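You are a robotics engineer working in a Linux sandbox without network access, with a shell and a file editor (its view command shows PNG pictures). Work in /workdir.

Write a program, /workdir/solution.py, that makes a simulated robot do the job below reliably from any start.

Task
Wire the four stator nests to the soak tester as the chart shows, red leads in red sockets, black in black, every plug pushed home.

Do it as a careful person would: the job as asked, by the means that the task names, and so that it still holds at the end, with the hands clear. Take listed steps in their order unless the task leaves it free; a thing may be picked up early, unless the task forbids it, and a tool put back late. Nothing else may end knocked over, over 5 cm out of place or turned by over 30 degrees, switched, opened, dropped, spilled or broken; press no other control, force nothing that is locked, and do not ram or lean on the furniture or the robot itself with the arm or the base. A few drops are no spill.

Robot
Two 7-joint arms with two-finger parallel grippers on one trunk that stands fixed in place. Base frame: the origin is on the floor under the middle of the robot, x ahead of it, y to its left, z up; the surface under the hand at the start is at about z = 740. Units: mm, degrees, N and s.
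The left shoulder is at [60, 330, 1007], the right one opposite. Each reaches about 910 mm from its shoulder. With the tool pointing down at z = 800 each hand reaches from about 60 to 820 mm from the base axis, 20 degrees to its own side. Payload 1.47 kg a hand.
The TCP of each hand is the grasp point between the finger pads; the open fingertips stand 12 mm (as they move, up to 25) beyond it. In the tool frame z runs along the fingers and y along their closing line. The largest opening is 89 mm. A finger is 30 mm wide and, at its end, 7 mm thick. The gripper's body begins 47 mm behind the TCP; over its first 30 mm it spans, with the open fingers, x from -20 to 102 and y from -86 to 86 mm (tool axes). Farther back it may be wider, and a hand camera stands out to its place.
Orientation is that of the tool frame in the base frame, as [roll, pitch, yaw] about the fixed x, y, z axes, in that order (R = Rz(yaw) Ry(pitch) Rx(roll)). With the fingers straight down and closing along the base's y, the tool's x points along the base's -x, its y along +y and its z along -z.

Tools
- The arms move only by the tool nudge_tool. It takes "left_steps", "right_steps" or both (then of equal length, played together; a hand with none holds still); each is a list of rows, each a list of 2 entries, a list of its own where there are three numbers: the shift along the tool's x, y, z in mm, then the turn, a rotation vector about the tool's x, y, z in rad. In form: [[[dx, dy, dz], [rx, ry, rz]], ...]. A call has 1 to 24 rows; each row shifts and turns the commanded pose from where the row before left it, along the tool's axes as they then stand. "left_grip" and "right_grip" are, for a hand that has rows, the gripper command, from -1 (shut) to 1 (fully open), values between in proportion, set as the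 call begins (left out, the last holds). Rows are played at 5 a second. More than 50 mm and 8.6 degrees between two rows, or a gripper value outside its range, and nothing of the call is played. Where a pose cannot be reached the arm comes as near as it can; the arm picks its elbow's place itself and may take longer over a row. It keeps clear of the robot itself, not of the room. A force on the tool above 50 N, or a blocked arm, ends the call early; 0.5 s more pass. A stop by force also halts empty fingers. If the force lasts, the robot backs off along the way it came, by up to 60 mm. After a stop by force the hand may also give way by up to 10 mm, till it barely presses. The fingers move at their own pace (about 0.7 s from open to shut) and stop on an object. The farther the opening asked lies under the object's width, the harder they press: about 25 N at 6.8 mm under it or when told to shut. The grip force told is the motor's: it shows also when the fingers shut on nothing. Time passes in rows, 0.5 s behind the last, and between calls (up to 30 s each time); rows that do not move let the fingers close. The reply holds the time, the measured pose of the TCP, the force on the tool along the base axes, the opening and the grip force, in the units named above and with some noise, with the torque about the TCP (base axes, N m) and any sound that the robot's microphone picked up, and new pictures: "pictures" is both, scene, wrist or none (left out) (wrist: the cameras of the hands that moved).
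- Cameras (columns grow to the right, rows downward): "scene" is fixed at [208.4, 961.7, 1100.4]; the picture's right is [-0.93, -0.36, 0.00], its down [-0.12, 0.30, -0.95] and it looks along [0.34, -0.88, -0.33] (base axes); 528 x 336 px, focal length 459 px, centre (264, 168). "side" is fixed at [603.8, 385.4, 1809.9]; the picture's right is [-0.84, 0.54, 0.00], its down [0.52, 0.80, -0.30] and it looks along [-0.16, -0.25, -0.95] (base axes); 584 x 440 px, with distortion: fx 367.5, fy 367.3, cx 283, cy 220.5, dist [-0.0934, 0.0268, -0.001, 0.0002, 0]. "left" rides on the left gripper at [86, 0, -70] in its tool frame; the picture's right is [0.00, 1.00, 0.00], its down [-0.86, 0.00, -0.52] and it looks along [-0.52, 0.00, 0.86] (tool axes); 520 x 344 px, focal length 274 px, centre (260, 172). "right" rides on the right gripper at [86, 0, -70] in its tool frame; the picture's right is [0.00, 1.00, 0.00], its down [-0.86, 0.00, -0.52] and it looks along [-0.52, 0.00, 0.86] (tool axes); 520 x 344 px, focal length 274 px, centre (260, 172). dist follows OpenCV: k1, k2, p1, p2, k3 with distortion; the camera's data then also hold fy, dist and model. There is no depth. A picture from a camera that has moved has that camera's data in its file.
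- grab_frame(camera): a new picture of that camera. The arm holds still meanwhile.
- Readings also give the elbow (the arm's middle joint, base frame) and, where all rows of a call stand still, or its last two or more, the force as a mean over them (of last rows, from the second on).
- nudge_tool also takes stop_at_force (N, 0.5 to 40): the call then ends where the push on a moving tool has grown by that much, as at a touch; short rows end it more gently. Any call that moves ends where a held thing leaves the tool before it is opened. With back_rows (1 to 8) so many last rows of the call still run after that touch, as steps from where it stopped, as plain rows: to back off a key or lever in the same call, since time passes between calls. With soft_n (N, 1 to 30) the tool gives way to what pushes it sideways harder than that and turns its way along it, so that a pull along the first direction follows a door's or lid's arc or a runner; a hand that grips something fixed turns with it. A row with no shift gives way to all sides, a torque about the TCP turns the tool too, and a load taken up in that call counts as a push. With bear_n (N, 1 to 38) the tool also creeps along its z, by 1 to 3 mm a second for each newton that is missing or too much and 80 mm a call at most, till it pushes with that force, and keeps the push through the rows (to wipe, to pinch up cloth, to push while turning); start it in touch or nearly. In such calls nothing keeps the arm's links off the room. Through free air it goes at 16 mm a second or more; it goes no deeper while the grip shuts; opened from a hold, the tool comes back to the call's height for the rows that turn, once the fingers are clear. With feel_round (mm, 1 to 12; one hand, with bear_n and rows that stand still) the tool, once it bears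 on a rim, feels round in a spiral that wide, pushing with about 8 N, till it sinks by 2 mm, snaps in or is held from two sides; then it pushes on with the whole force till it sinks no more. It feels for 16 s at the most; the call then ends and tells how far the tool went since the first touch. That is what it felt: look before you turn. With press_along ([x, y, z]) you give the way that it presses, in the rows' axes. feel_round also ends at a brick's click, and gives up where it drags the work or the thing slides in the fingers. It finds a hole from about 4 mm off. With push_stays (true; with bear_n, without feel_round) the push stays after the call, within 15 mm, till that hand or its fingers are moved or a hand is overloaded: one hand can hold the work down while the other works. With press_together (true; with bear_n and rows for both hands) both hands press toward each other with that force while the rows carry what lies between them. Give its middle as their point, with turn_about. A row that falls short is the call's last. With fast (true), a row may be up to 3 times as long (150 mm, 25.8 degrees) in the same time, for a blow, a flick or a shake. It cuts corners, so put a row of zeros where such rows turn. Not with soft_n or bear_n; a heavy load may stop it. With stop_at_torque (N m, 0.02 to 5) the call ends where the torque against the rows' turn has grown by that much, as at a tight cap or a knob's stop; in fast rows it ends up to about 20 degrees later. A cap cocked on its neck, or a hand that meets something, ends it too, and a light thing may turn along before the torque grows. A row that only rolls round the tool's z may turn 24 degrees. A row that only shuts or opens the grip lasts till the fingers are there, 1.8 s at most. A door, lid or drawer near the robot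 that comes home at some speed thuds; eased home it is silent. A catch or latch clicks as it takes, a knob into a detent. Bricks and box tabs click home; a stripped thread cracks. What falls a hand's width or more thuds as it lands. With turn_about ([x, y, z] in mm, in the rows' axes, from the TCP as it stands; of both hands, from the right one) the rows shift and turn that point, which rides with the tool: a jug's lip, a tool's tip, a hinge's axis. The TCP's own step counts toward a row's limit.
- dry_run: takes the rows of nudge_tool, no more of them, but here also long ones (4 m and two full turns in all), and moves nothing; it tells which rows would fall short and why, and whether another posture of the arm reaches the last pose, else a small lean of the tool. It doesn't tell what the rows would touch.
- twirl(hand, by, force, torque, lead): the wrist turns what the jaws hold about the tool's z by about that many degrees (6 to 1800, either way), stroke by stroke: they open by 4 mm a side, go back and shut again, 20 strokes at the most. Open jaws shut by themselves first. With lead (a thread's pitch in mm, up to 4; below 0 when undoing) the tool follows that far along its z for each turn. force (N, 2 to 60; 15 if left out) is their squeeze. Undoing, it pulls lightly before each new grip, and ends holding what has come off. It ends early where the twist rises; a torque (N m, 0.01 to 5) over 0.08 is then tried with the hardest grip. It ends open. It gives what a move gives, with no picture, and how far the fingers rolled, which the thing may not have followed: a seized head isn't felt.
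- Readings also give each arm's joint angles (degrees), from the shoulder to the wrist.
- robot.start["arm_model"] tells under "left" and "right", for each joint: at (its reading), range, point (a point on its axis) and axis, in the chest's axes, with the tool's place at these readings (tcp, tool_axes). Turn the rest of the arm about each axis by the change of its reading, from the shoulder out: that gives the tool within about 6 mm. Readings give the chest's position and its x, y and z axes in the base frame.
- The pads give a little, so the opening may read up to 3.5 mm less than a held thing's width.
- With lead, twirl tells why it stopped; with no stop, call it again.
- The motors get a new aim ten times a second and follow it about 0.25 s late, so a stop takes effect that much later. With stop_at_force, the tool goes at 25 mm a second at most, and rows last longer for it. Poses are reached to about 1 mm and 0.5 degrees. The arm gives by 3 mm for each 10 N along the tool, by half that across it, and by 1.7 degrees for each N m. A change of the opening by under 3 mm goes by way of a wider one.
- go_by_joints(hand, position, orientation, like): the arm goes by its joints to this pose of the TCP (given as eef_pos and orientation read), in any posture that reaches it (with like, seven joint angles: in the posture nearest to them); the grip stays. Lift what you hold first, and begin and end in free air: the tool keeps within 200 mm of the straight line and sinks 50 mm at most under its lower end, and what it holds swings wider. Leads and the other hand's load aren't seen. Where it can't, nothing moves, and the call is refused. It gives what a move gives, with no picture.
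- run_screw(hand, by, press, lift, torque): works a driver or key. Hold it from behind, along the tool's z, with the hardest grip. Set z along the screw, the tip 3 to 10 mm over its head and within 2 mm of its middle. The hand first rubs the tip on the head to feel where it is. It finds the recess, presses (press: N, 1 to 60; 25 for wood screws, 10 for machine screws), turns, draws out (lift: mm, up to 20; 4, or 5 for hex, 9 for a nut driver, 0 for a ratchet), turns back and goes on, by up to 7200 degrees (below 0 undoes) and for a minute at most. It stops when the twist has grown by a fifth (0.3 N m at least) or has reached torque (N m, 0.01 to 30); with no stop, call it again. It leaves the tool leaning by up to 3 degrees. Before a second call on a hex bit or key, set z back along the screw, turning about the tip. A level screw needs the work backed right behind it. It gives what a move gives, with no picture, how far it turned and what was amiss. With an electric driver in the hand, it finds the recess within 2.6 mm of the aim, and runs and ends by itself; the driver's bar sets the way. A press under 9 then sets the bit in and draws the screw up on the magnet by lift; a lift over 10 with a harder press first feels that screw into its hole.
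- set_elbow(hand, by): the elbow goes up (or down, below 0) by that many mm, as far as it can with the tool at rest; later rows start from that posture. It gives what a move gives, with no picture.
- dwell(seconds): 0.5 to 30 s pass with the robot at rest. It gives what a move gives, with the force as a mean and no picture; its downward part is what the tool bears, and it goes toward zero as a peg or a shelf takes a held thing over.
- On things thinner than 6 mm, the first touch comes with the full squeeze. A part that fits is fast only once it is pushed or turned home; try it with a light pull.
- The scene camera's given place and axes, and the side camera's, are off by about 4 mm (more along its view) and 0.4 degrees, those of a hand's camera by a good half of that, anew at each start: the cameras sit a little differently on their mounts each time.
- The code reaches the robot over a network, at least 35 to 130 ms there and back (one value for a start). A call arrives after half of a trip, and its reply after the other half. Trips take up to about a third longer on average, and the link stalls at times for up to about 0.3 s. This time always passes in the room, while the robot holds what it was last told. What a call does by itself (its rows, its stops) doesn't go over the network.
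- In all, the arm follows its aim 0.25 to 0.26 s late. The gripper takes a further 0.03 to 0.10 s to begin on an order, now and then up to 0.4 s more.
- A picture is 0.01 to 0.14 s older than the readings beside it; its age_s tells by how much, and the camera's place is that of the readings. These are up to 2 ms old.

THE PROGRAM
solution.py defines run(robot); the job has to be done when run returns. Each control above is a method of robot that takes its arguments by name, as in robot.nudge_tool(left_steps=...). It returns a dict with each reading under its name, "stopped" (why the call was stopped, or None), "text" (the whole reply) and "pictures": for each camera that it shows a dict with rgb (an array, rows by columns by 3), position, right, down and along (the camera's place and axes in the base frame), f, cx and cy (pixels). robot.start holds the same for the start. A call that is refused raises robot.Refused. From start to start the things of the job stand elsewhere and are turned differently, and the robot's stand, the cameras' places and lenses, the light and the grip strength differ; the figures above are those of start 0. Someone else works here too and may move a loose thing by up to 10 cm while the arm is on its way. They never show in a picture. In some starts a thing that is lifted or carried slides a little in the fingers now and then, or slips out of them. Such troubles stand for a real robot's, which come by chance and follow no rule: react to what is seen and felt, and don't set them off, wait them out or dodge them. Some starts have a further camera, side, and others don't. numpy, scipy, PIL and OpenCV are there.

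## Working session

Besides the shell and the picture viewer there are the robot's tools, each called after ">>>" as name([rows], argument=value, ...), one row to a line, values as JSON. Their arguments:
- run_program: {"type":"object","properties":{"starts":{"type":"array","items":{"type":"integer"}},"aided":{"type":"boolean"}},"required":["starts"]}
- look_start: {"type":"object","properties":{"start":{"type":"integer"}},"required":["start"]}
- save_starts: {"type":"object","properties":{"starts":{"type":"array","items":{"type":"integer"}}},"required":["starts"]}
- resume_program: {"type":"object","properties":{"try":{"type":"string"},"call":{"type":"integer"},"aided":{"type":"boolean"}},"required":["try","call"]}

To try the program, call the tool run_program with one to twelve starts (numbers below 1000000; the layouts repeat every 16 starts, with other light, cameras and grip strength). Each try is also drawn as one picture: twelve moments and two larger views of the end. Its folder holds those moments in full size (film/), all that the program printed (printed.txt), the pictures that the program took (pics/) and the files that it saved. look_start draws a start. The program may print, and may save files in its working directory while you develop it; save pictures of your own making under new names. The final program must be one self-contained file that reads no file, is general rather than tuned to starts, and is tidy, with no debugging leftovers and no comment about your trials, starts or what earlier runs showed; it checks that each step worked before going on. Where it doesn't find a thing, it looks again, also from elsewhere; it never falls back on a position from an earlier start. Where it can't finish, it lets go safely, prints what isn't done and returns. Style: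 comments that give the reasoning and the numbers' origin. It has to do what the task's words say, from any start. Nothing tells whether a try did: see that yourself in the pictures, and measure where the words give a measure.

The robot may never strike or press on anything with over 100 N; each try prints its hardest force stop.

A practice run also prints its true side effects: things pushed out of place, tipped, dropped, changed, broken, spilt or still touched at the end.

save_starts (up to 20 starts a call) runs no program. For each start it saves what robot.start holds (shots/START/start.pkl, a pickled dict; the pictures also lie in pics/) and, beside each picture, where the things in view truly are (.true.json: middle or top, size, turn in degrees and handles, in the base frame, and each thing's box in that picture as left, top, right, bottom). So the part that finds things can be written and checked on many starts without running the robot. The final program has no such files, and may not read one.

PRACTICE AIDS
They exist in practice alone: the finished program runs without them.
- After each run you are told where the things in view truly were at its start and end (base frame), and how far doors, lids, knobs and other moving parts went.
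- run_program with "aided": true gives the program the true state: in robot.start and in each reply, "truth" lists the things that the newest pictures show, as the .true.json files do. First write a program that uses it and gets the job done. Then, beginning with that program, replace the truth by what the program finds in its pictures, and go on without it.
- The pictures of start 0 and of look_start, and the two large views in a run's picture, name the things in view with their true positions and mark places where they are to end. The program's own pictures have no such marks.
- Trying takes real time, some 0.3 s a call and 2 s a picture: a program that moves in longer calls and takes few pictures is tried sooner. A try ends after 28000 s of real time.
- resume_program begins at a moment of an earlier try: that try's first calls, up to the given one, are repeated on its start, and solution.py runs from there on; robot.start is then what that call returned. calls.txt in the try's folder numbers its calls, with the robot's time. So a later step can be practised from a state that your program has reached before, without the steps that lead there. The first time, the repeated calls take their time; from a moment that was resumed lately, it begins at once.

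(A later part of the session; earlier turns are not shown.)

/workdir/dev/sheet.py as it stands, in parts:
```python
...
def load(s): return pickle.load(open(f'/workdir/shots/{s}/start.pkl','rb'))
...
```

View /workdir/out/sheet0.png

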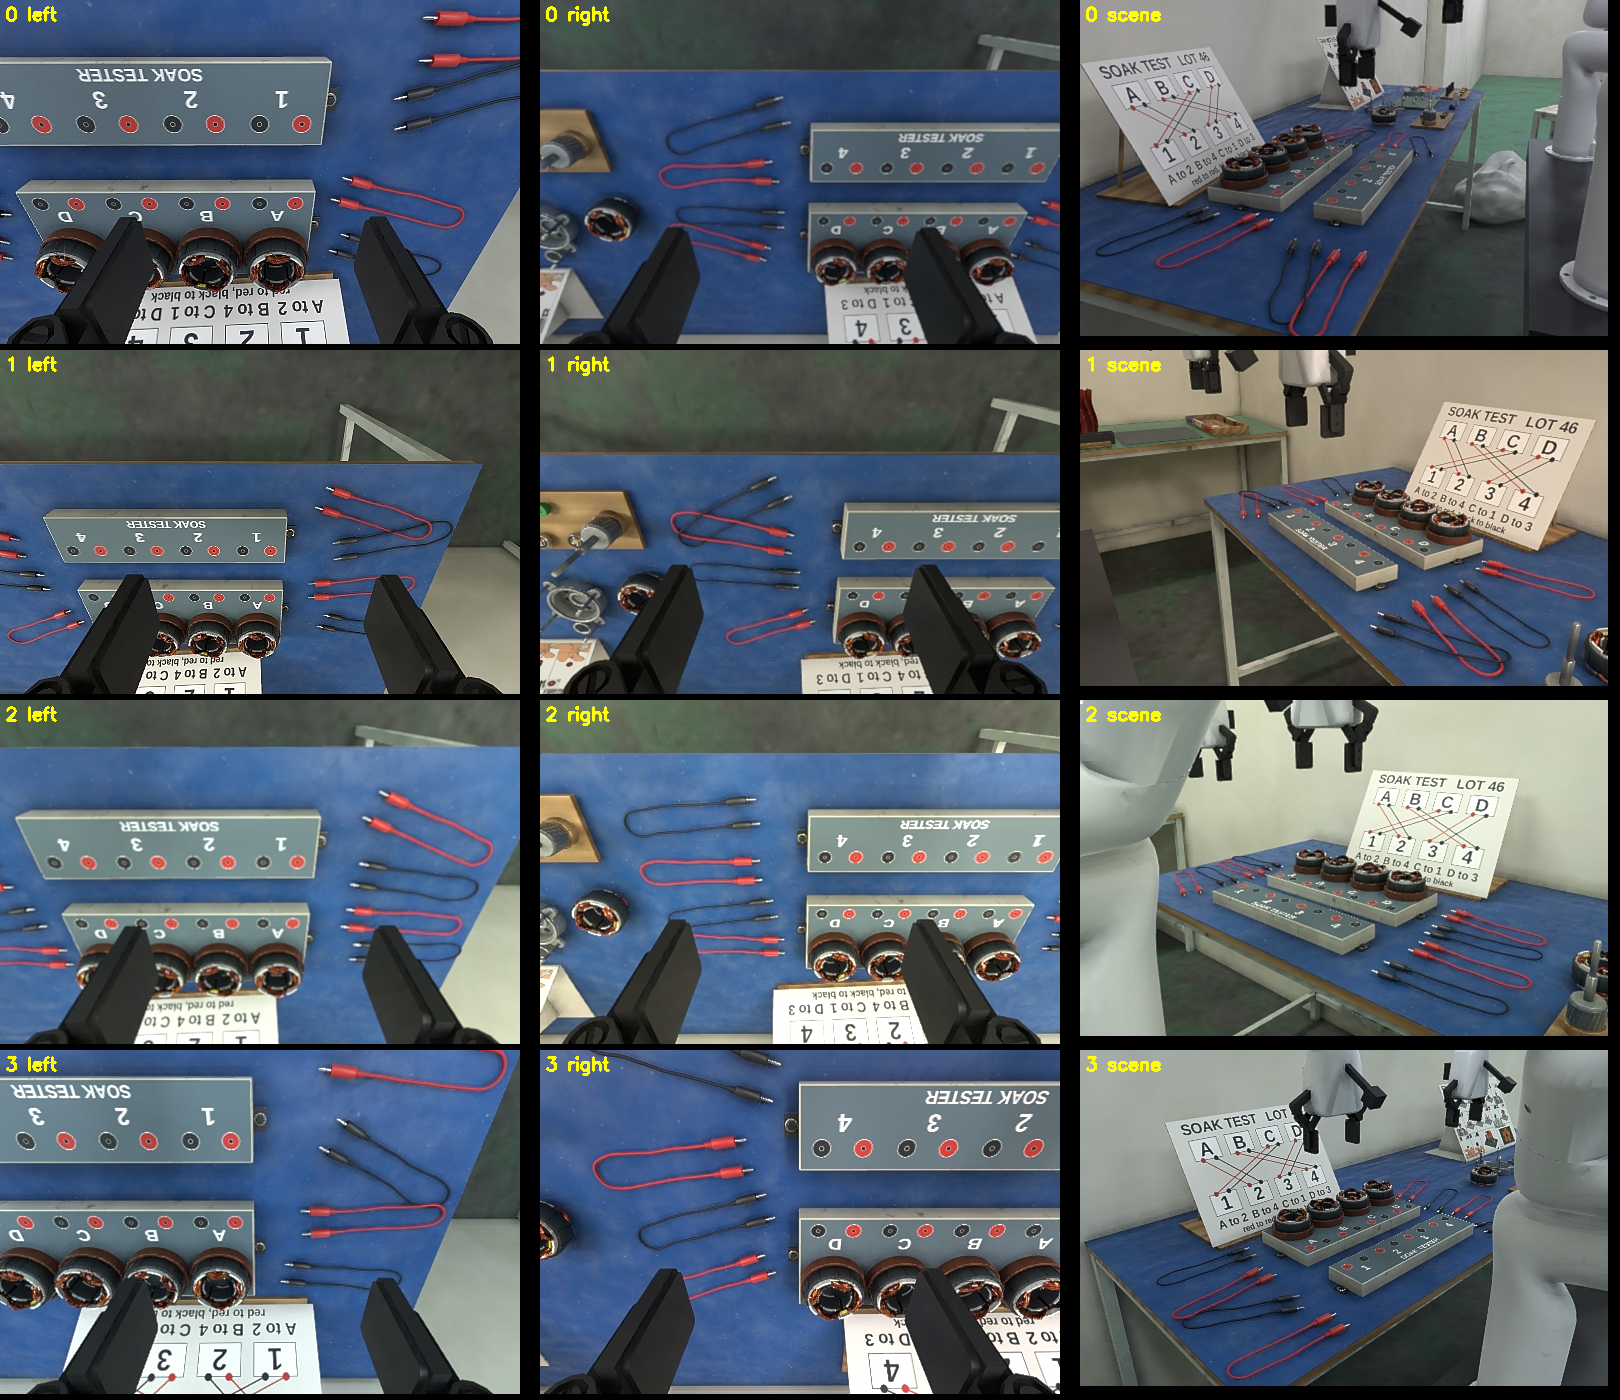

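View /workdir/out/sheet1.png

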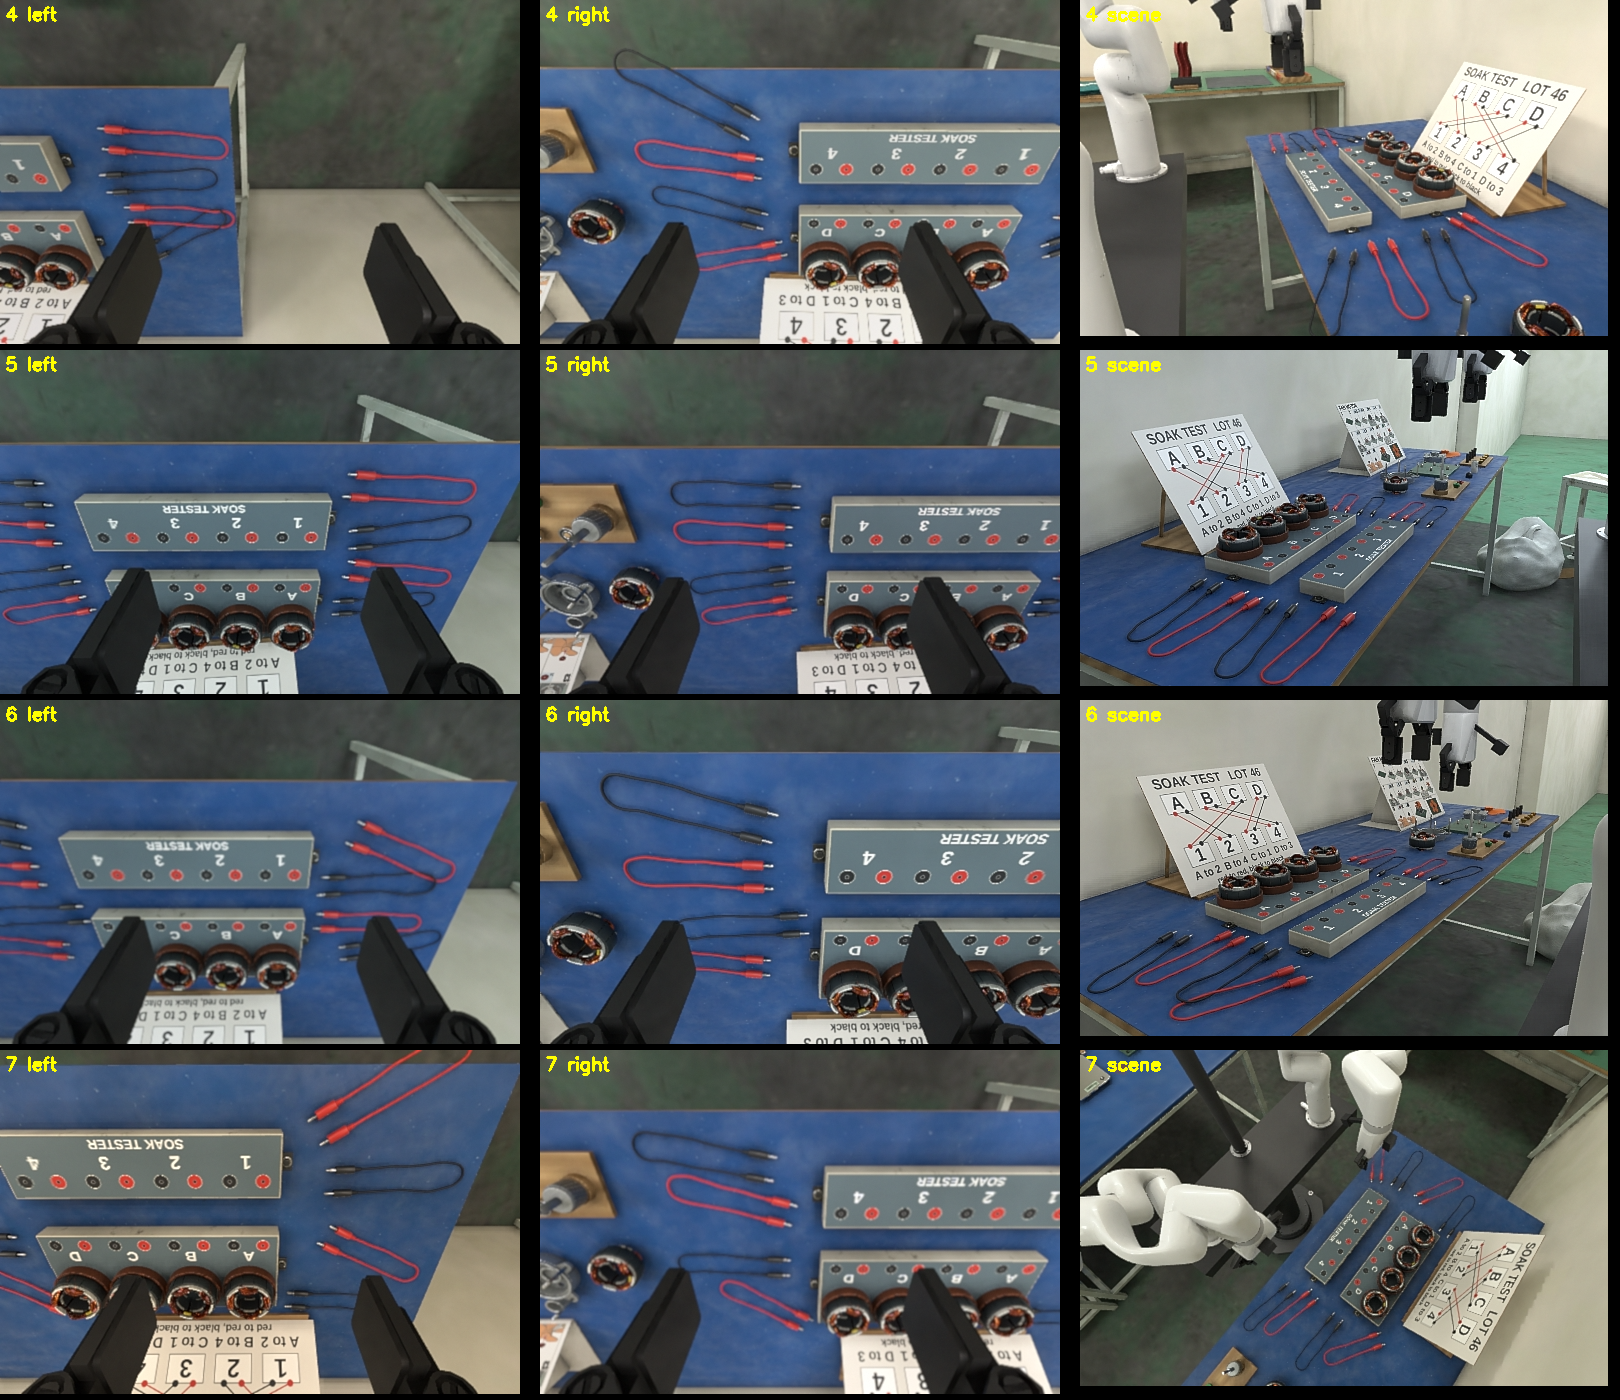

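View /workdir/out/sheet2.png

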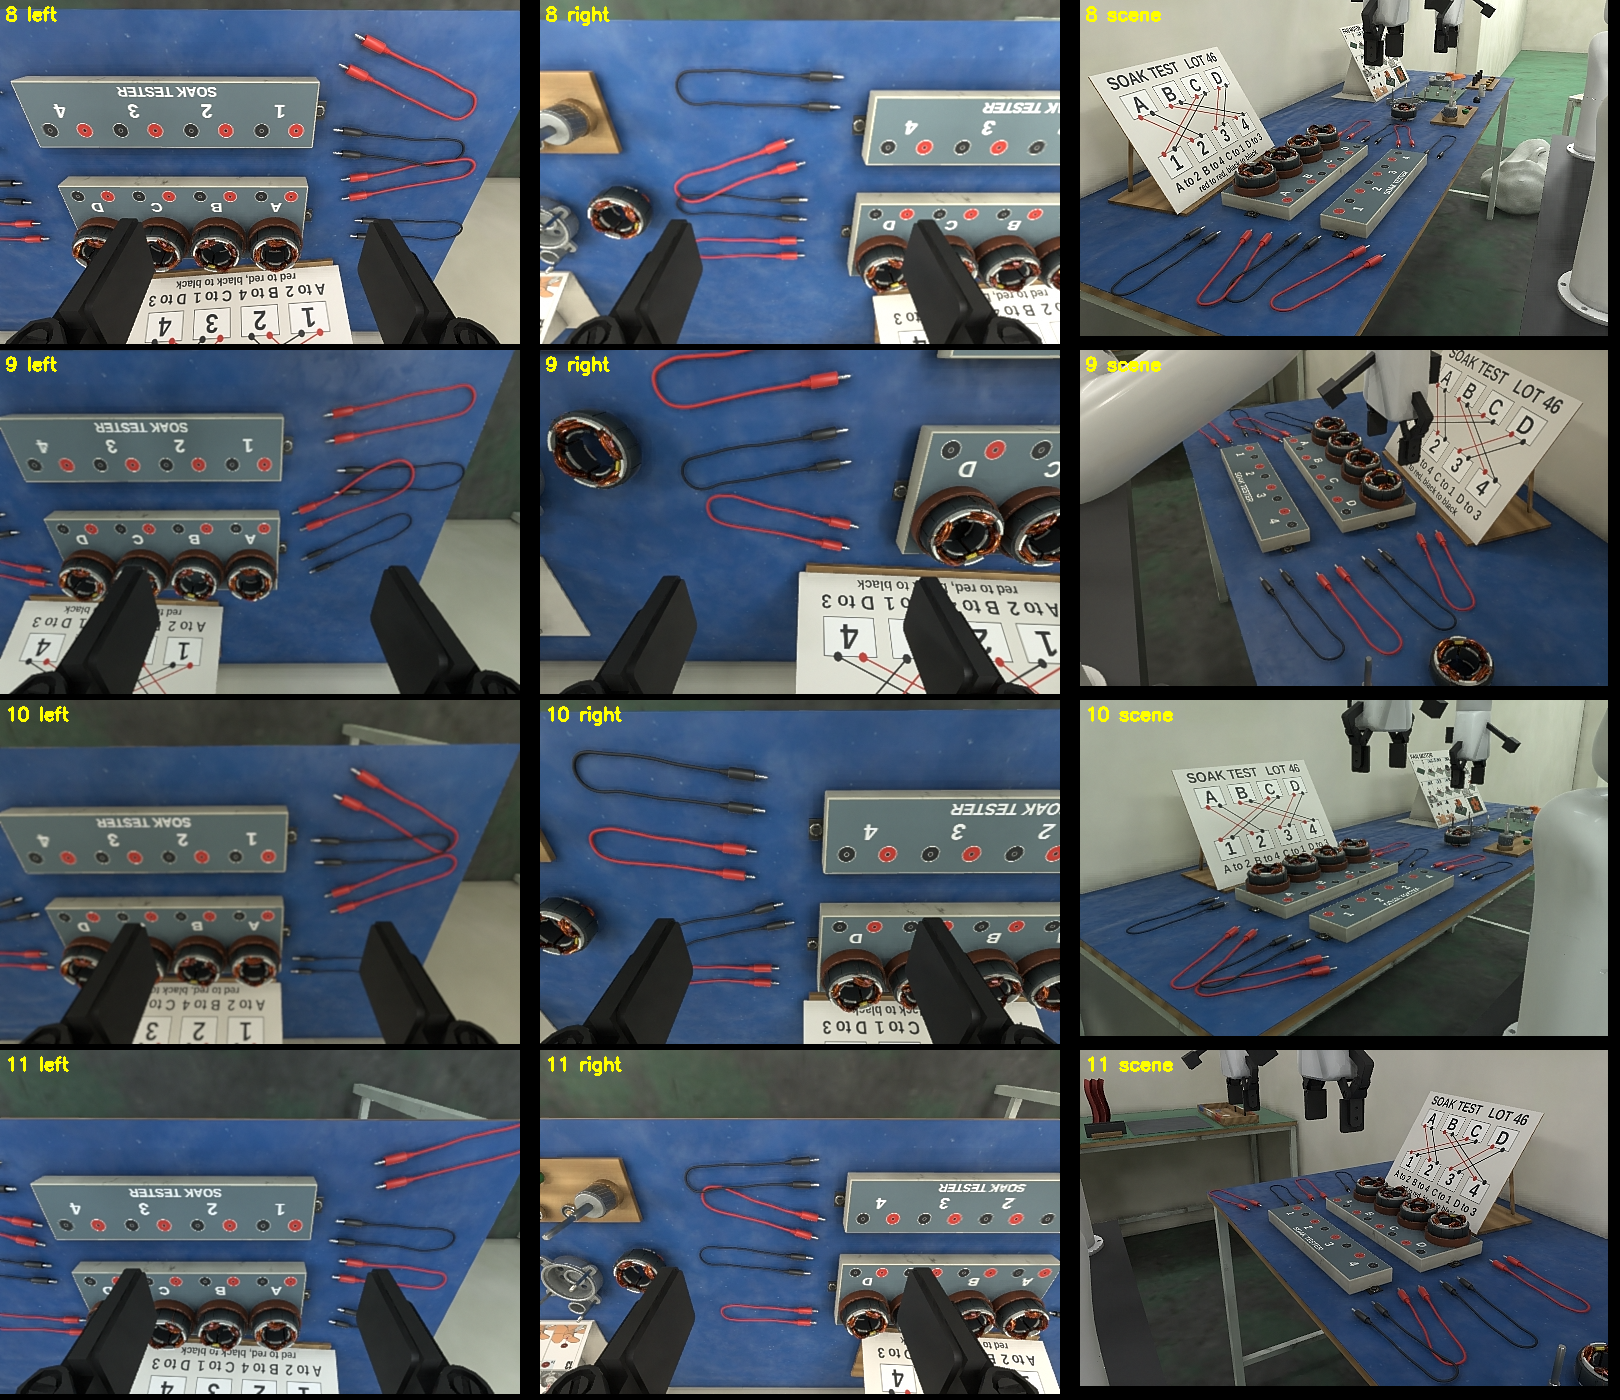

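View /workdir/out/sheet3.png

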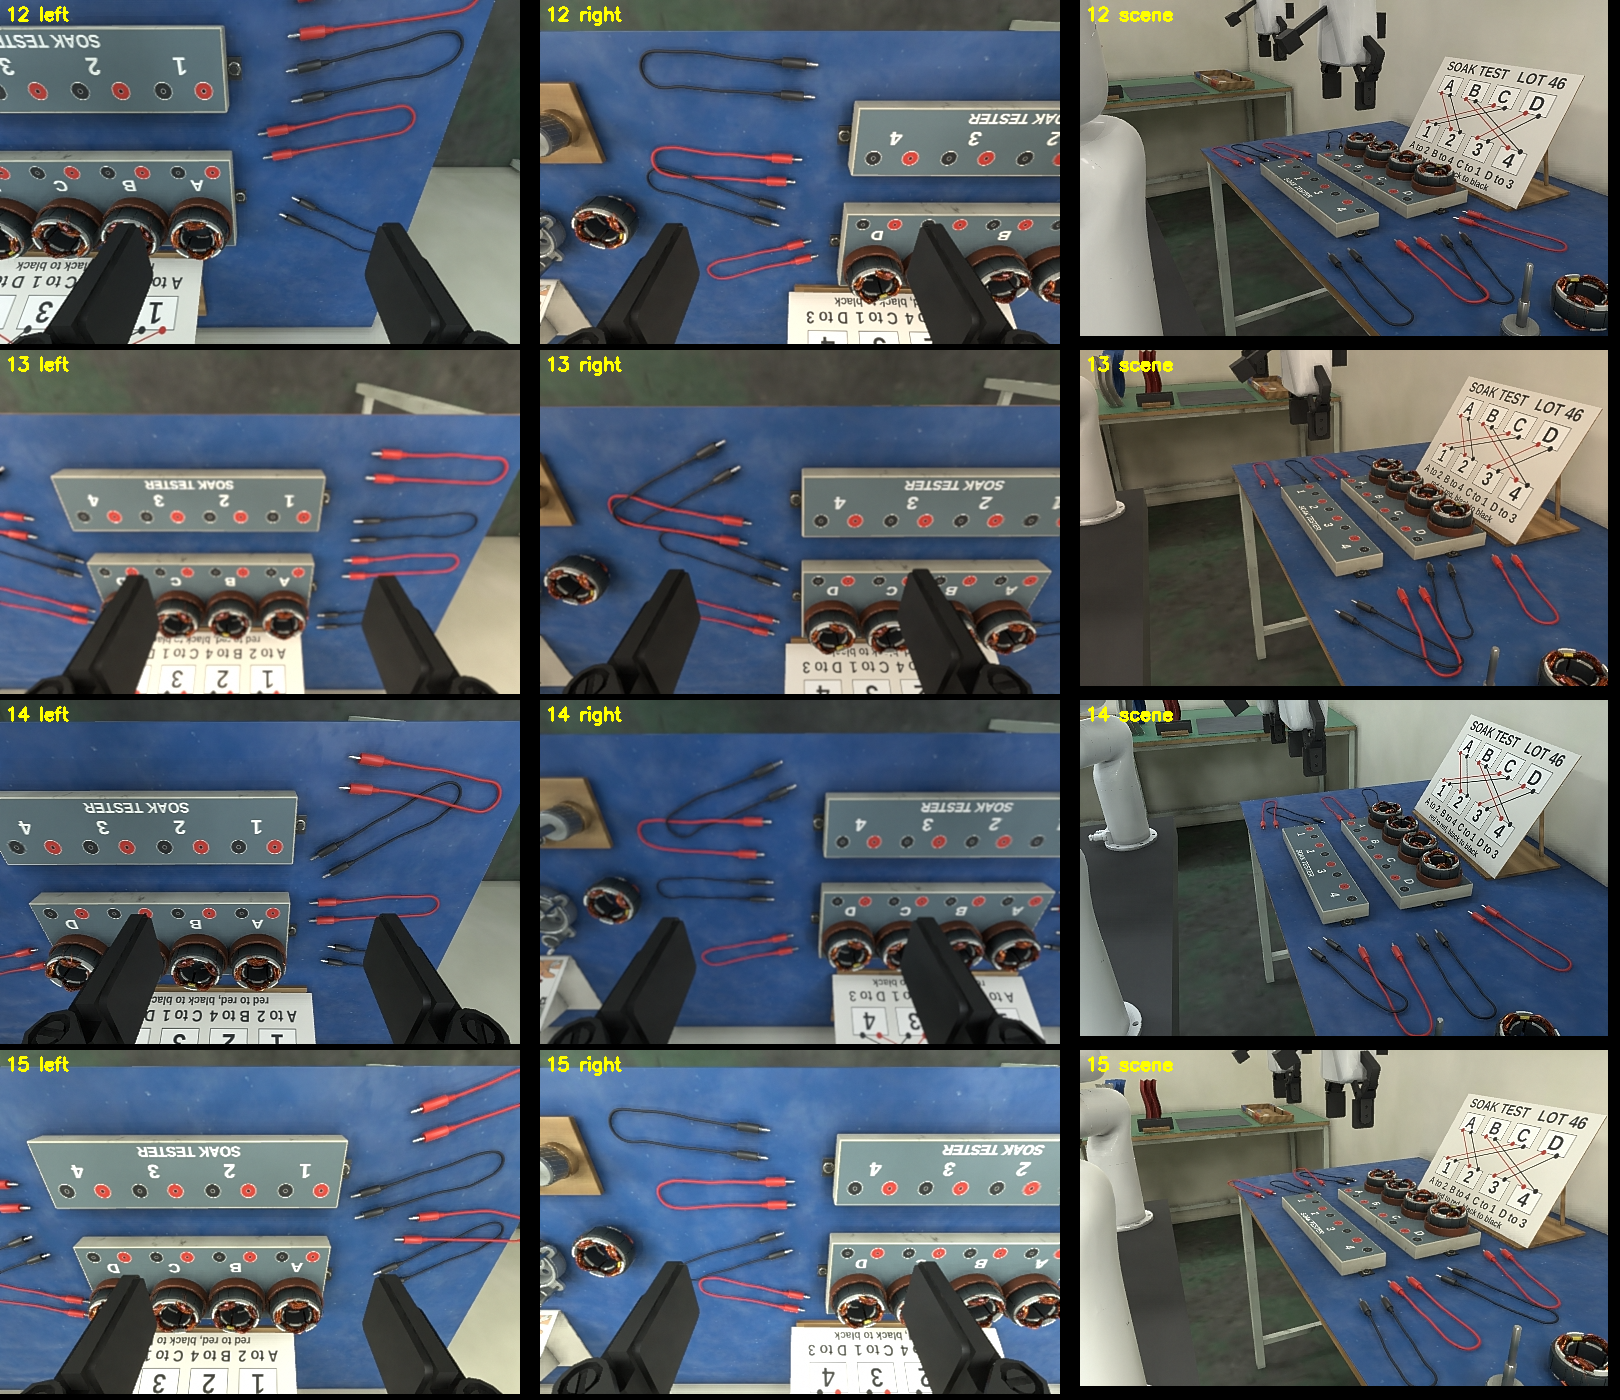

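```bash
cd /workdir; cat > dev/lib0.py <<'E'
import numpy as np, cv2, pickle, time
from scipy.spatial.transform import Rotation as Rot
def RM(o): return Rot.from_euler('xyz',o,degrees=True).as_matrix()
def rv(v): return Rot.from_rotvec(v).as_matrix()
def unit(v): v=np.asarray(v,float); return v/np.linalg.norm(v)
def frame(z,x):
    z=unit(z); x=np.asarray(x,float); x=unit(x-z*(x@z)); return np.stack([x,np.cross(z,x),z],1)
class B:
    def __init__(s,robot):
        s.r=robot; s.last=robot.start; s.log=[]
    def pose(s,h): return np.array(s.last[h+'_eef_pos'],float),RM(s.last[h+'_orientation'])
    def rows(s,h,way,step=40,ang=8):
        p,R=s.pose(h); out=[]
        for q,Q in way:
            q=np.asarray(q,float); w=Rot.from_matrix(R.T@Q).as_rotvec()
            n=max(1,int(np.ceil(max(np.linalg.norm(q-p)/step,np.degrees(np.linalg.norm(w))/ang))))
            d=(q-p)/n
            for i in range(n):
                out.append([(R.T@d).tolist(),(w/n).tolist()]); R=R@rv(w/n)
            p=q
        return out
    def call(s,name,**k):
        t=time.time(); r=getattr(s.r,name)(**k)
        if name!='dry_run':
            s.last={**s.last,**r}
        return r
    def go(s,h,way,grip=None,step=40,ang=8,**k):
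        rows=s.rows(h,way,step,ang)
        for i in range(0,len(rows),24):
            a={h+'_steps':rows[i:i+24],**k}
            if grip is not None: a[h+'_grip']=grip
            r=s.call('nudge_tool',**a)
            if r['stopped']: break
        s.show(h,r,way[-1]); return r
    def show(s,h,r,goal=None):
        e=''
        if goal is not None:
            p,R=s.pose(h); e='err %s %.1f'%(np.round(p-goal[0],1),np.degrees(Rot.from_matrix(R.T@goal[1]).magnitude()))
        print('t',r['t'],h,r[h+'_eef_pos'],e,'F',r[h+'_ft_force'],'M',r[h+'_moment'],'w',r[h+'_grip_width'],r[h+'_grip_force'],'J',r[h+'_joint angles'],'STOP' if r['stopped'] else '',r['stopped'] or '')
    def grip(s,h,g,n=1):
        r=s.call('nudge_tool',**{h+'_steps':[[[0,0,0],[0,0,0]]]*n,h+'_grip':g}); s.show(h,r); return r
    def pic(s,c,tag=''):
        r=s.call('grab_frame',camera=c); p=r['pictures'][c]
        s.log.append(dict(tag=tag,cam=c,pic=p,state={k:v for k,v in s.last.items() if k not in('pictures','arm_model')}))
        return p
    def save(s): pickle.dump(s.log,open('log.pkl','wb'))
E
cat > dev/e1.py <<'E'
def run(robot):
    import os
    print(os.getcwd(), os.listdir('.'), dir(robot))
    b=B(robot); t0=time.time()
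    D=frame([0,0,-1],[-1,0,0])
    r=b.go('left',[([470,385,830],D)]); print(r['text']); print(r.keys())
    b.pic('left','plugs')
    b.go('left',[([530,230,830],D)]); b.pic('left','sock')
    b.go('left',[([530,230,800],D)],grip=-0.6); b.pic('left','sock')
    b.go('left',[([480,100,900],D)],grip=-0.6)
    # right hand looks at the left one
    c=frame([0.0,0.86,-0.52],[0,0.52,0.86])
    c=frame([0.0,0.86,-0.52],[0,-0.52,-0.86])
    r=b.call('dry_run',right_steps=b.rows('right',[([430,-130,900],frame([0,1,0],[-1,0,0]))],step=400,ang=80)); print(r)
    b.go('right',[([430,-110,960],frame([0,1,0],[-1,0,0]))]); b.pic('right','hand')
    L=rv([0,0,-np.pi/2*0.999])@D
    r=b.call('dry_run',left_steps=b.rows('left',[([480,100,900],L)],step=400,ang=80)); print(r['text'])
    L2=rv([0,0,np.pi/2*0.999])@D
    r=b.call('dry_run',left_steps=b.rows('left',[([480,100,900],L2)],step=400,ang=80)); print(r['text'])
    b.go('left',[([480,150,900],L2)]); b.pic('right','hand')
    b.pic('scene')
    print('real',time.time()-t0)
    b.save()
E
cat dev/lib0.py dev/e1.py > solution.py
```

```text
(no output)
```

>>> run_program(starts=[0], aided=true)

```text
start 0: the program ran to its end; ended at 13 s after 15 calls; force stops 0; side effects: none; picture: runs/002_start0/film.png
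truly, at the start (base frame, mm): red lead middle [416.0, 498.0, 744.0]; red plug middle [400.0, 386.0, 746.0], turned 178.0 degrees; red plug middle [440.0, 394.0, 746.0], turned -180.0 degrees; black lead middle [454.0, -290.0, 743.0]; black plug middle [403.0, -192.0, 746.0], turned 13.0 degrees; black plug middle [441.0, -182.0, 746.0], turned -159.0 degrees; red lead middle [534.0, -317.0, 743.0]; red plug middle [508.0, -215.0, 746.0], turned -151.0 degrees; red plug middle [545.0, -205.0, 746.0], turned -6.0 degrees; black lead middle [465.0, 485.0, 744.0]; black plug middle [477.0, 377.0, 746.0], turned 16.0 degrees; black plug middle [514.0, 387.0, 746.0], turned 17.0 degrees; red lead middle [650.0, 430.0, 743.0]; red plug middle [599.0, 333.0, 746.0], turned -12.0 degrees; red plug middle [635.0, 322.0, 746.0], turned 98.0 degrees; black lead middle [629.0, -307.0, 743.0]
truly, at the end (base frame, mm): red lead middle [416.0, 498.0, 744.0]; red plug middle [400.0, 386.0, 746.0], turned 178.0 degrees; red plug middle [440.0, 394.0, 746.0], turned -180.0 degrees; black lead middle [454.0, -290.0, 743.0]; black plug middle [403.0, -192.0, 746.0], turned 13.0 degrees; black plug middle [441.0, -182.0, 746.0], turned -159.0 degrees; red lead middle [534.0, -317.0, 743.0]; red plug middle [508.0, -215.0, 746.0], turned -151.0 degrees; red plug middle [545.0, -205.0, 746.0], turned -6.0 degrees; black lead middle [465.0, 485.0, 744.0]; black plug middle [477.0, 377.0, 746.0], turned 16.0 degrees; black plug middle [514.0, 387.0, 746.0], turned 17.0 degrees; red lead middle [650.0, 430.0, 743.0]; red plug middle [599.0, 333.0, 746.0], turned -12.0 degrees; red plug middle [635.0, 322.0, 746.0], turned 98.0 degrees; black lead middle [629.0, -307.0, 743.0]
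0.0, 742.0], [492.0, -351.0, 742.0], [447.0, -206.0, 746.0], [411.0, -215.0, 746.0]], 'top_z': 746.0}, {'name': 'black plug', 'centre': [403.0, -192.0, 746.0], 'size': [12.0, 12.0, 52.0], 'yaw': 13.0, 'tilt': 90, 'foot_top_z': [740.0, 753.0]}, {'name': 'black plug', 'centre': [441.0, -182.0, 746.0], 'size': [12.0, 12.0, 52.0], 'yaw': -159.0, 'tilt': 90, 'foot_top_z': [740.0, 752.0]}, {'name': 'red lead', 'centre': [534.0, -317.0, 743.0], 'corners': [[528.0, -387.0, 742.0], [556.0, -382.0, 742.0], [543.0, -229.0, 746.0], [511.0, -239.0, 746.0]], 'top_z': 746.0}, {'name': 'red plug', 'centre': [508.0, -215.0, 746.0], 'size': [12.0, 12.0, 52.0], 'yaw': -151.0, 'tilt': 90, 'foot_top_z': [740.0, 752.0]}, {'name': 'red plug', 'centre': [545.0, -205.0, 746.0], 'size': [12.0, 12.0, 52.0], 'yaw': -6.0, 'tilt': 90, 'foot_top_z': [740.0, 753.0]}, {'name': 'black lead', 'centre': [465.0, 485.0, 744.0], 'corners': [[470.0, 400.0, 746.0], [507.0, 410.0, 746.0], [454.0, 556.0, 742.0], [429.0, 545.0, 743.0]], 'top_z': 746.0}, {'name': 'black plug', 'centre': [477.0, 377.0, 746.0], 'size': [12.0, 12.0, 52.0], 'yaw': 16.0, 'tilt': 90, 'foot_top_z': [740.0, 753.0]}, {'name': 'black plug', 'centre': [514.0, 387.0, 746.0], 'size': [12.0, 12.0, 52.0], 'yaw': 17.0, 'tilt': 90, 'foot_top_z': [740.0, 753.0]}, {'name': 'red lead', 'centre': [650.0, 430.0, 743.0], 'corners': [[643.0, 345.0, 746.0], [686.0, 494.0, 742.0], [657.0, 502.0, 742.0], [606.0, 356.0, 746.0]], 'top_z': 746.0}, {'name': 'red plug', 'centre': [599.0, 333.0, 746.0], 'size': [12.0, 12.0, 52.0], 'yaw': -12.0, 'tilt': 90, 'foot_top_z': [740.0, 753.0]}, {'name': 'red plug', 'centre': [635.0, 322.0, 746.0], 'size': [12.0, 12.0, 52.0], 'yaw': 98.0, 'tilt': 90, 'foot_top_z': [740.0, 752.0]}, {'name': 'black lead', 'centre': [629.0, -307.0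, 743.0], 'corners': [[641.0, -379.0, 742.0], [652.0, -224.0, 746.0], [614.0, -222.0, 746.0], [613.0, -375.0, 742.0]], 'top_z': 746.0}], 'pictures': {}}
t 9.9 right [429.5, -109.8, 960.0] err [-0.5  0.2  0. ] 0.2 F [0.6, -0.5, 0.4] M [0.01, 0.02, 0.02] w 88.6 0.1 J [91.4, -98.3, -99.2, 148.5, -16.5, 29.8, -175.2]  
left hand would fall short: row 2 (row 2: joint 7 at its end (1 is at the shoulder); short by 1.0 mm and 17.0 degrees; another posture of the arm reaches the last pose)
every row is in reach
t 13.2 left [480.2, 151.3, 902.3] err [0.2 1.3 2.3] 0.1 F [-0.5, -0.6, -0.4] M [-0.02, 0.0, -0.02] w 17.4 0.0 J [138.3, -4.8, -114.5, 125.8, -5.3, 52.4, -63.1]  
real 17.062185525894165
```

```bash
cd /workdir; ls -R runs/002_start0; cut -c1-600 runs/002_start0/printed.txt; cat runs/002_start0/calls.txt | cut -c1-200; cat > dev/mont.py <<'E'
import sys,cv2,numpy as np
def mont(ims,cols,out,scale=1):
    ims=[cv2.resize(i,None,fx=scale,fy=scale,interpolation=cv2.INTER_CUBIC if scale>1 else cv2.INTER_AREA) if scale!=1 else i for i in ims]
    h=max(i.shape[0] for i in ims); w=max(i.shape[1] for i in ims); rows=(len(ims)+cols-1)//cols
    o=np.zeros((rows*(h+2),cols*(w+2),3),np.uint8)
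    for k,i in enumerate(ims):
        r,c=divmod(k,cols); o[r*(h+2):r*(h+2)+i.shape[0],c*(w+2):c*(w+2)+i.shape[1]]=i
    cv2.imwrite(out,o)
if __name__=='__main__':
    cols=int(sys.argv[1]); sc=float(sys.argv[2]); ims=[]
    for f in sys.argv[3:]:
        i=cv2.imread(f); cv2.putText(i,f.split('/')[-1][:-4],(3,12),0,0.4,(0,255,255),1); ims.append(i)
    mont(ims,cols,'/workdir/out/m.png',sc)
E
python3 dev/mont.py 2 1.5 $(ls runs/002_start0/pics/*.png | grep -v 000_)
```

```text
runs/002_start0:
calls.txt
film
film.png
log.pkl
pics
printed.txt
solution.py

runs/002_start0/film:
00_0s.png
01_0s.png
02_5s.png
03_5s.png
04_5s.png
05_13s.png
06_13s.png
07_13s.png
08_13s.png
09_13s.png
10_13s.png
11_13s.png

runs/002_start0/pics:
000_left.json
000_left.png
000_right.json
000_right.png
000_scene.json
000_scene.png
000_side.json
000_side.png
002_left.json
002_left.png
004_left.json
004_left.png
007_left.json
007_left.png
011_right.json
011_right.png
016_right.json
016_right.png
017_scene.json
017_scene.png
/workdir/runs/002_start0 ['.link', 'solution.py', 'printed.txt', 'pics'] ['Refused', '__class__', '__delattr__', '__dict__', '__dir__', '__doc__', '__eq__', '__firstlineno__', '__format__', '__ge__', '__getattr__', '__getattribute__', '__getstate__', '__gt__', '__hash__', '__init__', '__init_subclass__', '__le__', '__lt__', '__module__', '__ne__', '__new__', '__reduce__', '__reduce_ex__', '__repr__', '__setattr__', '__sizeof__', '__static_attributes__', '__str__', '__subclasshook__', '__weakref__', '_answer', '_n', 'start']
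t 2.2 left [470.1, 382.9, 830.6] err [ 0.1 -2.1  0.6] 0.3 F [0.7, -0.5, 0.5] M [0.07, 0.09, -0.04] w 89.1 0.0 J [93.7, -12.6, -101.4, 138.7, -19.1, 40.5, -173.5]  
t: 2.2
left_eef_pos: [470.1, 382.9, 830.6]
left_orientation: [-179.9, -0.1, 179.7]
left_ft_force: [0.7, -0.5, 0.5]
left_moment: [0.07, 0.09, -0.04]
left_grip_width: 89.1
left_grip_force: 0.0
left_joint angles: [93.7, -12.6, -101.4, 138.7, -19.1, 40.5, -173.5]
left_elbow: [114.4, 402.0, 1294.3]
right_eef_pos: [365.4, -141.8, 1085.5]
right_orientation: [180.0, 0.0, -180.0]
right_ft_force: [0.6, 0.0, 0.2]
right_moment: [-0.02, 0.01, -0.01]
right_grip_width: 88.6
right_grip_force: 0.0
right_joint angles: [59.4, -25.3, -21.5, 119.9, -9.1, 83.8, -139.2]
right_elbow: [34.6, -411.9, 1292.9]
left joints allow a turn about the tool's z of: [30.0, -360.0]
chest position: [0.2, -0.1, 1007.0]
chest axes: [[1.0, 0.0, -0.0001], [0.0, 1.0, 0.0002], [0.0001, -0.0002, 1.0]]
dict_keys(['stopped', 'text', 't', 'left_eef_pos', 'left_orientation', 'left_ft_force', 'left_moment', 'left_grip_width', 'left_grip_force', 'left_joint angles', 'left_elbow', 'right_eef_pos', 'right_orientation', 'right_ft_force', 'right_moment', 'right_grip_width', 'right_grip_force', 'right_joint angles', 'right_elbow', "left joints allow a turn about the tool's z of", 'chest position', 'chest axes', 'truth', 'pictures'])
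t 3.9 left [531.3, 230.8, 828.4] err [ 1.3  0.8 -1.6] 0.6 F [0.7, 0.5, -0.5] M [-0.01, -0.01, -0.02] w 89.1 0.1 J [132.2, -28.5, -117.1, 122.9, -34.7, 48.8, -142.9]  
t 5.2 left [529.2, 229.9, 800.0] err [-0.8 -0.1  0. ] 0.6 F [0.2, 0.0, 0.0] M [-0.02, -0.01, 0.01] w 17.4 0.2 J [134.6, -32.0, -120.4, 123.8, -39.2, 45.8, -141.0]  
t 6.9 left [480.7, 100.7, 897.8] err [ 0.7  0.7 -2.2] 0.4 F [-1.1, 0.2, 0.1] M [-0.05, 0.04, 0.01] w 17.4 0.1 J [138.8, -21.6, -105.0, 120.1, -25.4, 56.9, -132.3]  
{'stopped': None, 'text': 'every row is in reach', 'every row is in reach': '', 'truth': [{'name': 'red lead', 'centre': [416.0, 498.0, 744.0], 'corners': [[401.0, 410.0, 746.0], [440.0, 418.0, 746.0], [422.0, 571.0, 747.0], [396.0, 569.0, 743.0]], 'top_z': 747.0}, {'name': 'red plug', 'centre': [400.0, 386.0, 746.0], 'size': [12.0, 12.0, 52.0], 'yaw': 178.0, 'tilt': 90, 'foot_top_z': [739.0, 753.0]}, {'name': 'red plug', 'centre': [440.0, 394.0, 746.0], 'size': [12.0, 12.0, 52.0], 'yaw': -180.0, 'tilt': 90, 'foot_top_z': [739.0, 753.0]}, {'name': 'black lead', 'centre': [454.0, -290.0, 743.0]
t 9.9 right [429.5, -109.8, 960.0] err [-0.5  0.2  0. ] 0.2 F [0.6, -0.5, 0.4] M [0.01, 0.02, 0.02] w 88.6 0.1 J [91.4, -98.3, -99.2, 148.5, -16.5, 29.8, -175.2]  
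left hand would fall short: row 2 (row 2: joint 7 at its end (1 is at the shoulder); short by 1.0 mm and 17.0 degrees; another posture of the arm reaches the last pose)
every row is in reach
t 13.2 left [480.2, 151.3, 902.3] err [0.2 1.3 2.3] 0.1 F [-0.5, -0.6, -0.4] M [-0.02, 0.0, -0.02] w 17.4 0.0 J [138.3, -4.8, -114.5, 125.8, -5.3, 52.4, -63.1]  
real 17.062185525894165
1 2.2 s nudge_tool
2 2.3 s grab_frame
3 3.9 s nudge_tool
4 3.9 s grab_frame
5 5.2 s nudge_tool
6 5.3 s grab_frame
7 6.9 s nudge_tool
8 6.9 s dry_run
9 9.9 s nudge_tool
10 10.0 s grab_frame
11 10.1 s dry_run
12 10.1 s dry_run
13 13.2 s nudge_tool
14 13.3 s grab_frame
15 13.4 s grab_frame
```

View /workdir/out/m.png

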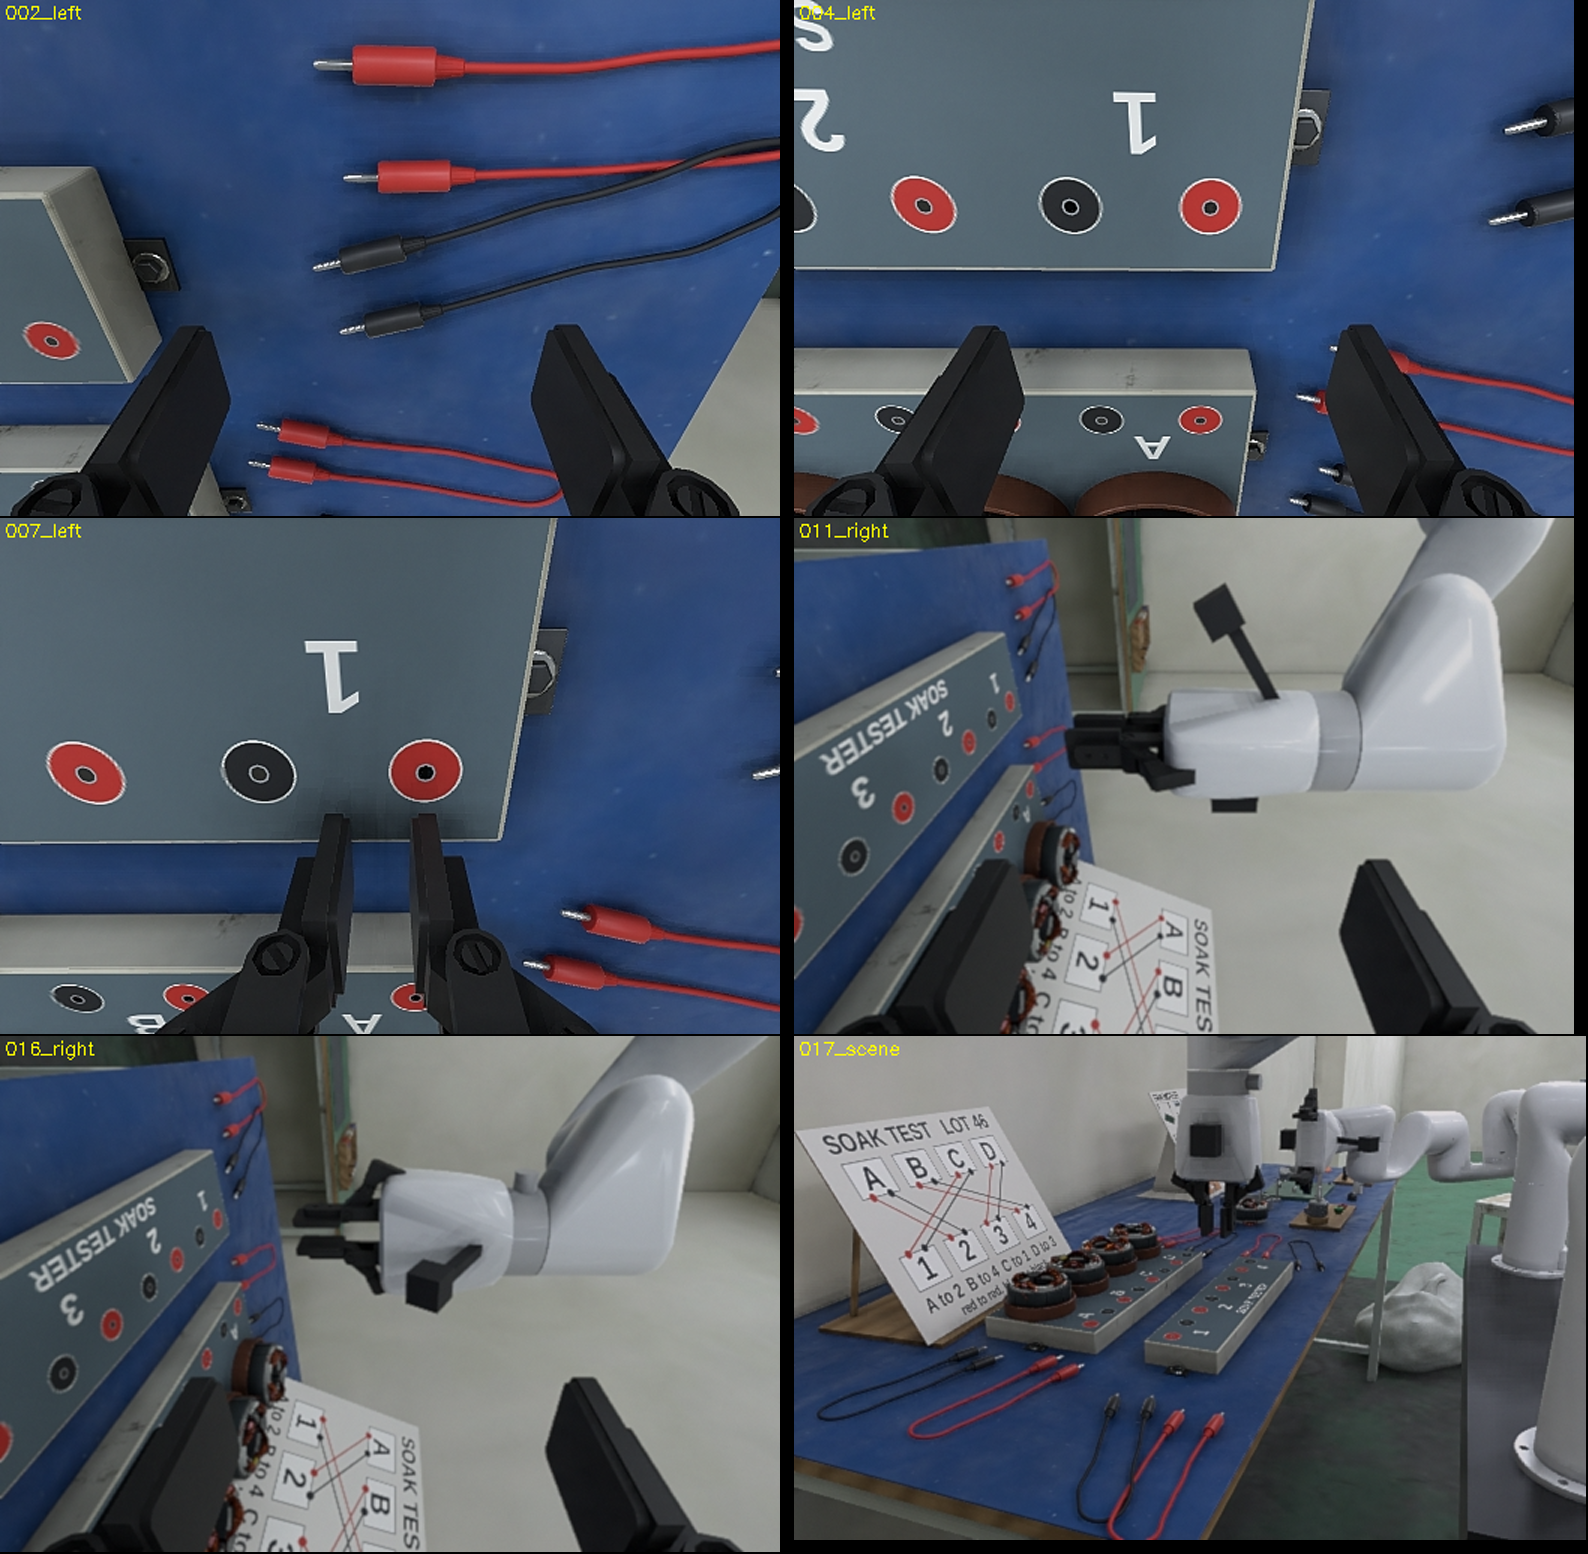

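```bash
cd /workdir; cat > dev/geo.py <<'E'
import numpy as np,cv2,pickle
def proj(p,X):
    d=np.asarray(X,float)-p['position']; z=d@p['along']
    return np.stack([p['cx']+p['f']*(d@p['right'])/z,p['cy']+p['f']*(d@p['down'])/z],-1)
def rect(p,o,ex,ey,w,h,s):
    u,v=np.meshgrid(np.arange(int(w*s))/s,np.arange(int(h*s))/s)
    X=np.asarray(o,float)+u[...,None]*np.asarray(ex,float)+v[...,None]*np.asarray(ey,float)
    q=proj(p,X).astype(np.float32)
    return cv2.remap(p['rgb'],q[...,0],q[...,1],cv2.INTER_CUBIC)
def grid(im,s,step=10,x0=0,y0=0,sx=1,sy=1):
    im=im.copy()
    for i in range(0,int(im.shape[1]/s)+1,step):
        im[::4,min(int(i*s),im.shape[1]-1)]=(0,255,0); 
        if i%(2*step)==0: cv2.putText(im,str(x0+sx*i),(int(i*s),10),0,0.35,(255,255,0),1)
    for i in range(0,int(im.shape[0]/s)+1,step):
        im[min(int(i*s),im.shape[0]-1),::4]=(0,255,0)
        if i%(2*step)==0: cv2.putText(im,str(y0+sy*i),(0,int(i*s)),0,0.35,(255,255,0),1)
    return im
E
python3 - <<'E'
import sys; sys.path.insert(0,'dev')
from geo import *; from lib0 import *; from mont import mont
L=pickle.load(open('runs/002_start0/log.pkl','rb'))
e=L[3]; p=np.array(e['state']['left_eef_pos']); R=RM(e['state']['left_orientation'])
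a=grid(rect(e['pic'],p+R@[120,0,-260],R[:,2],-R[:,0],300,200,3.5),3.5,10,-260,120,1,-1)
e=L[0]; b=grid(rect(e['pic'],[380,340,746],[0,1,0],[1,0,0],130,80,8),8,10,340,380)
mont([a[...,::-1],b[...,::-1]],1,'out/m.png')
E
```

```text
(no output)
```

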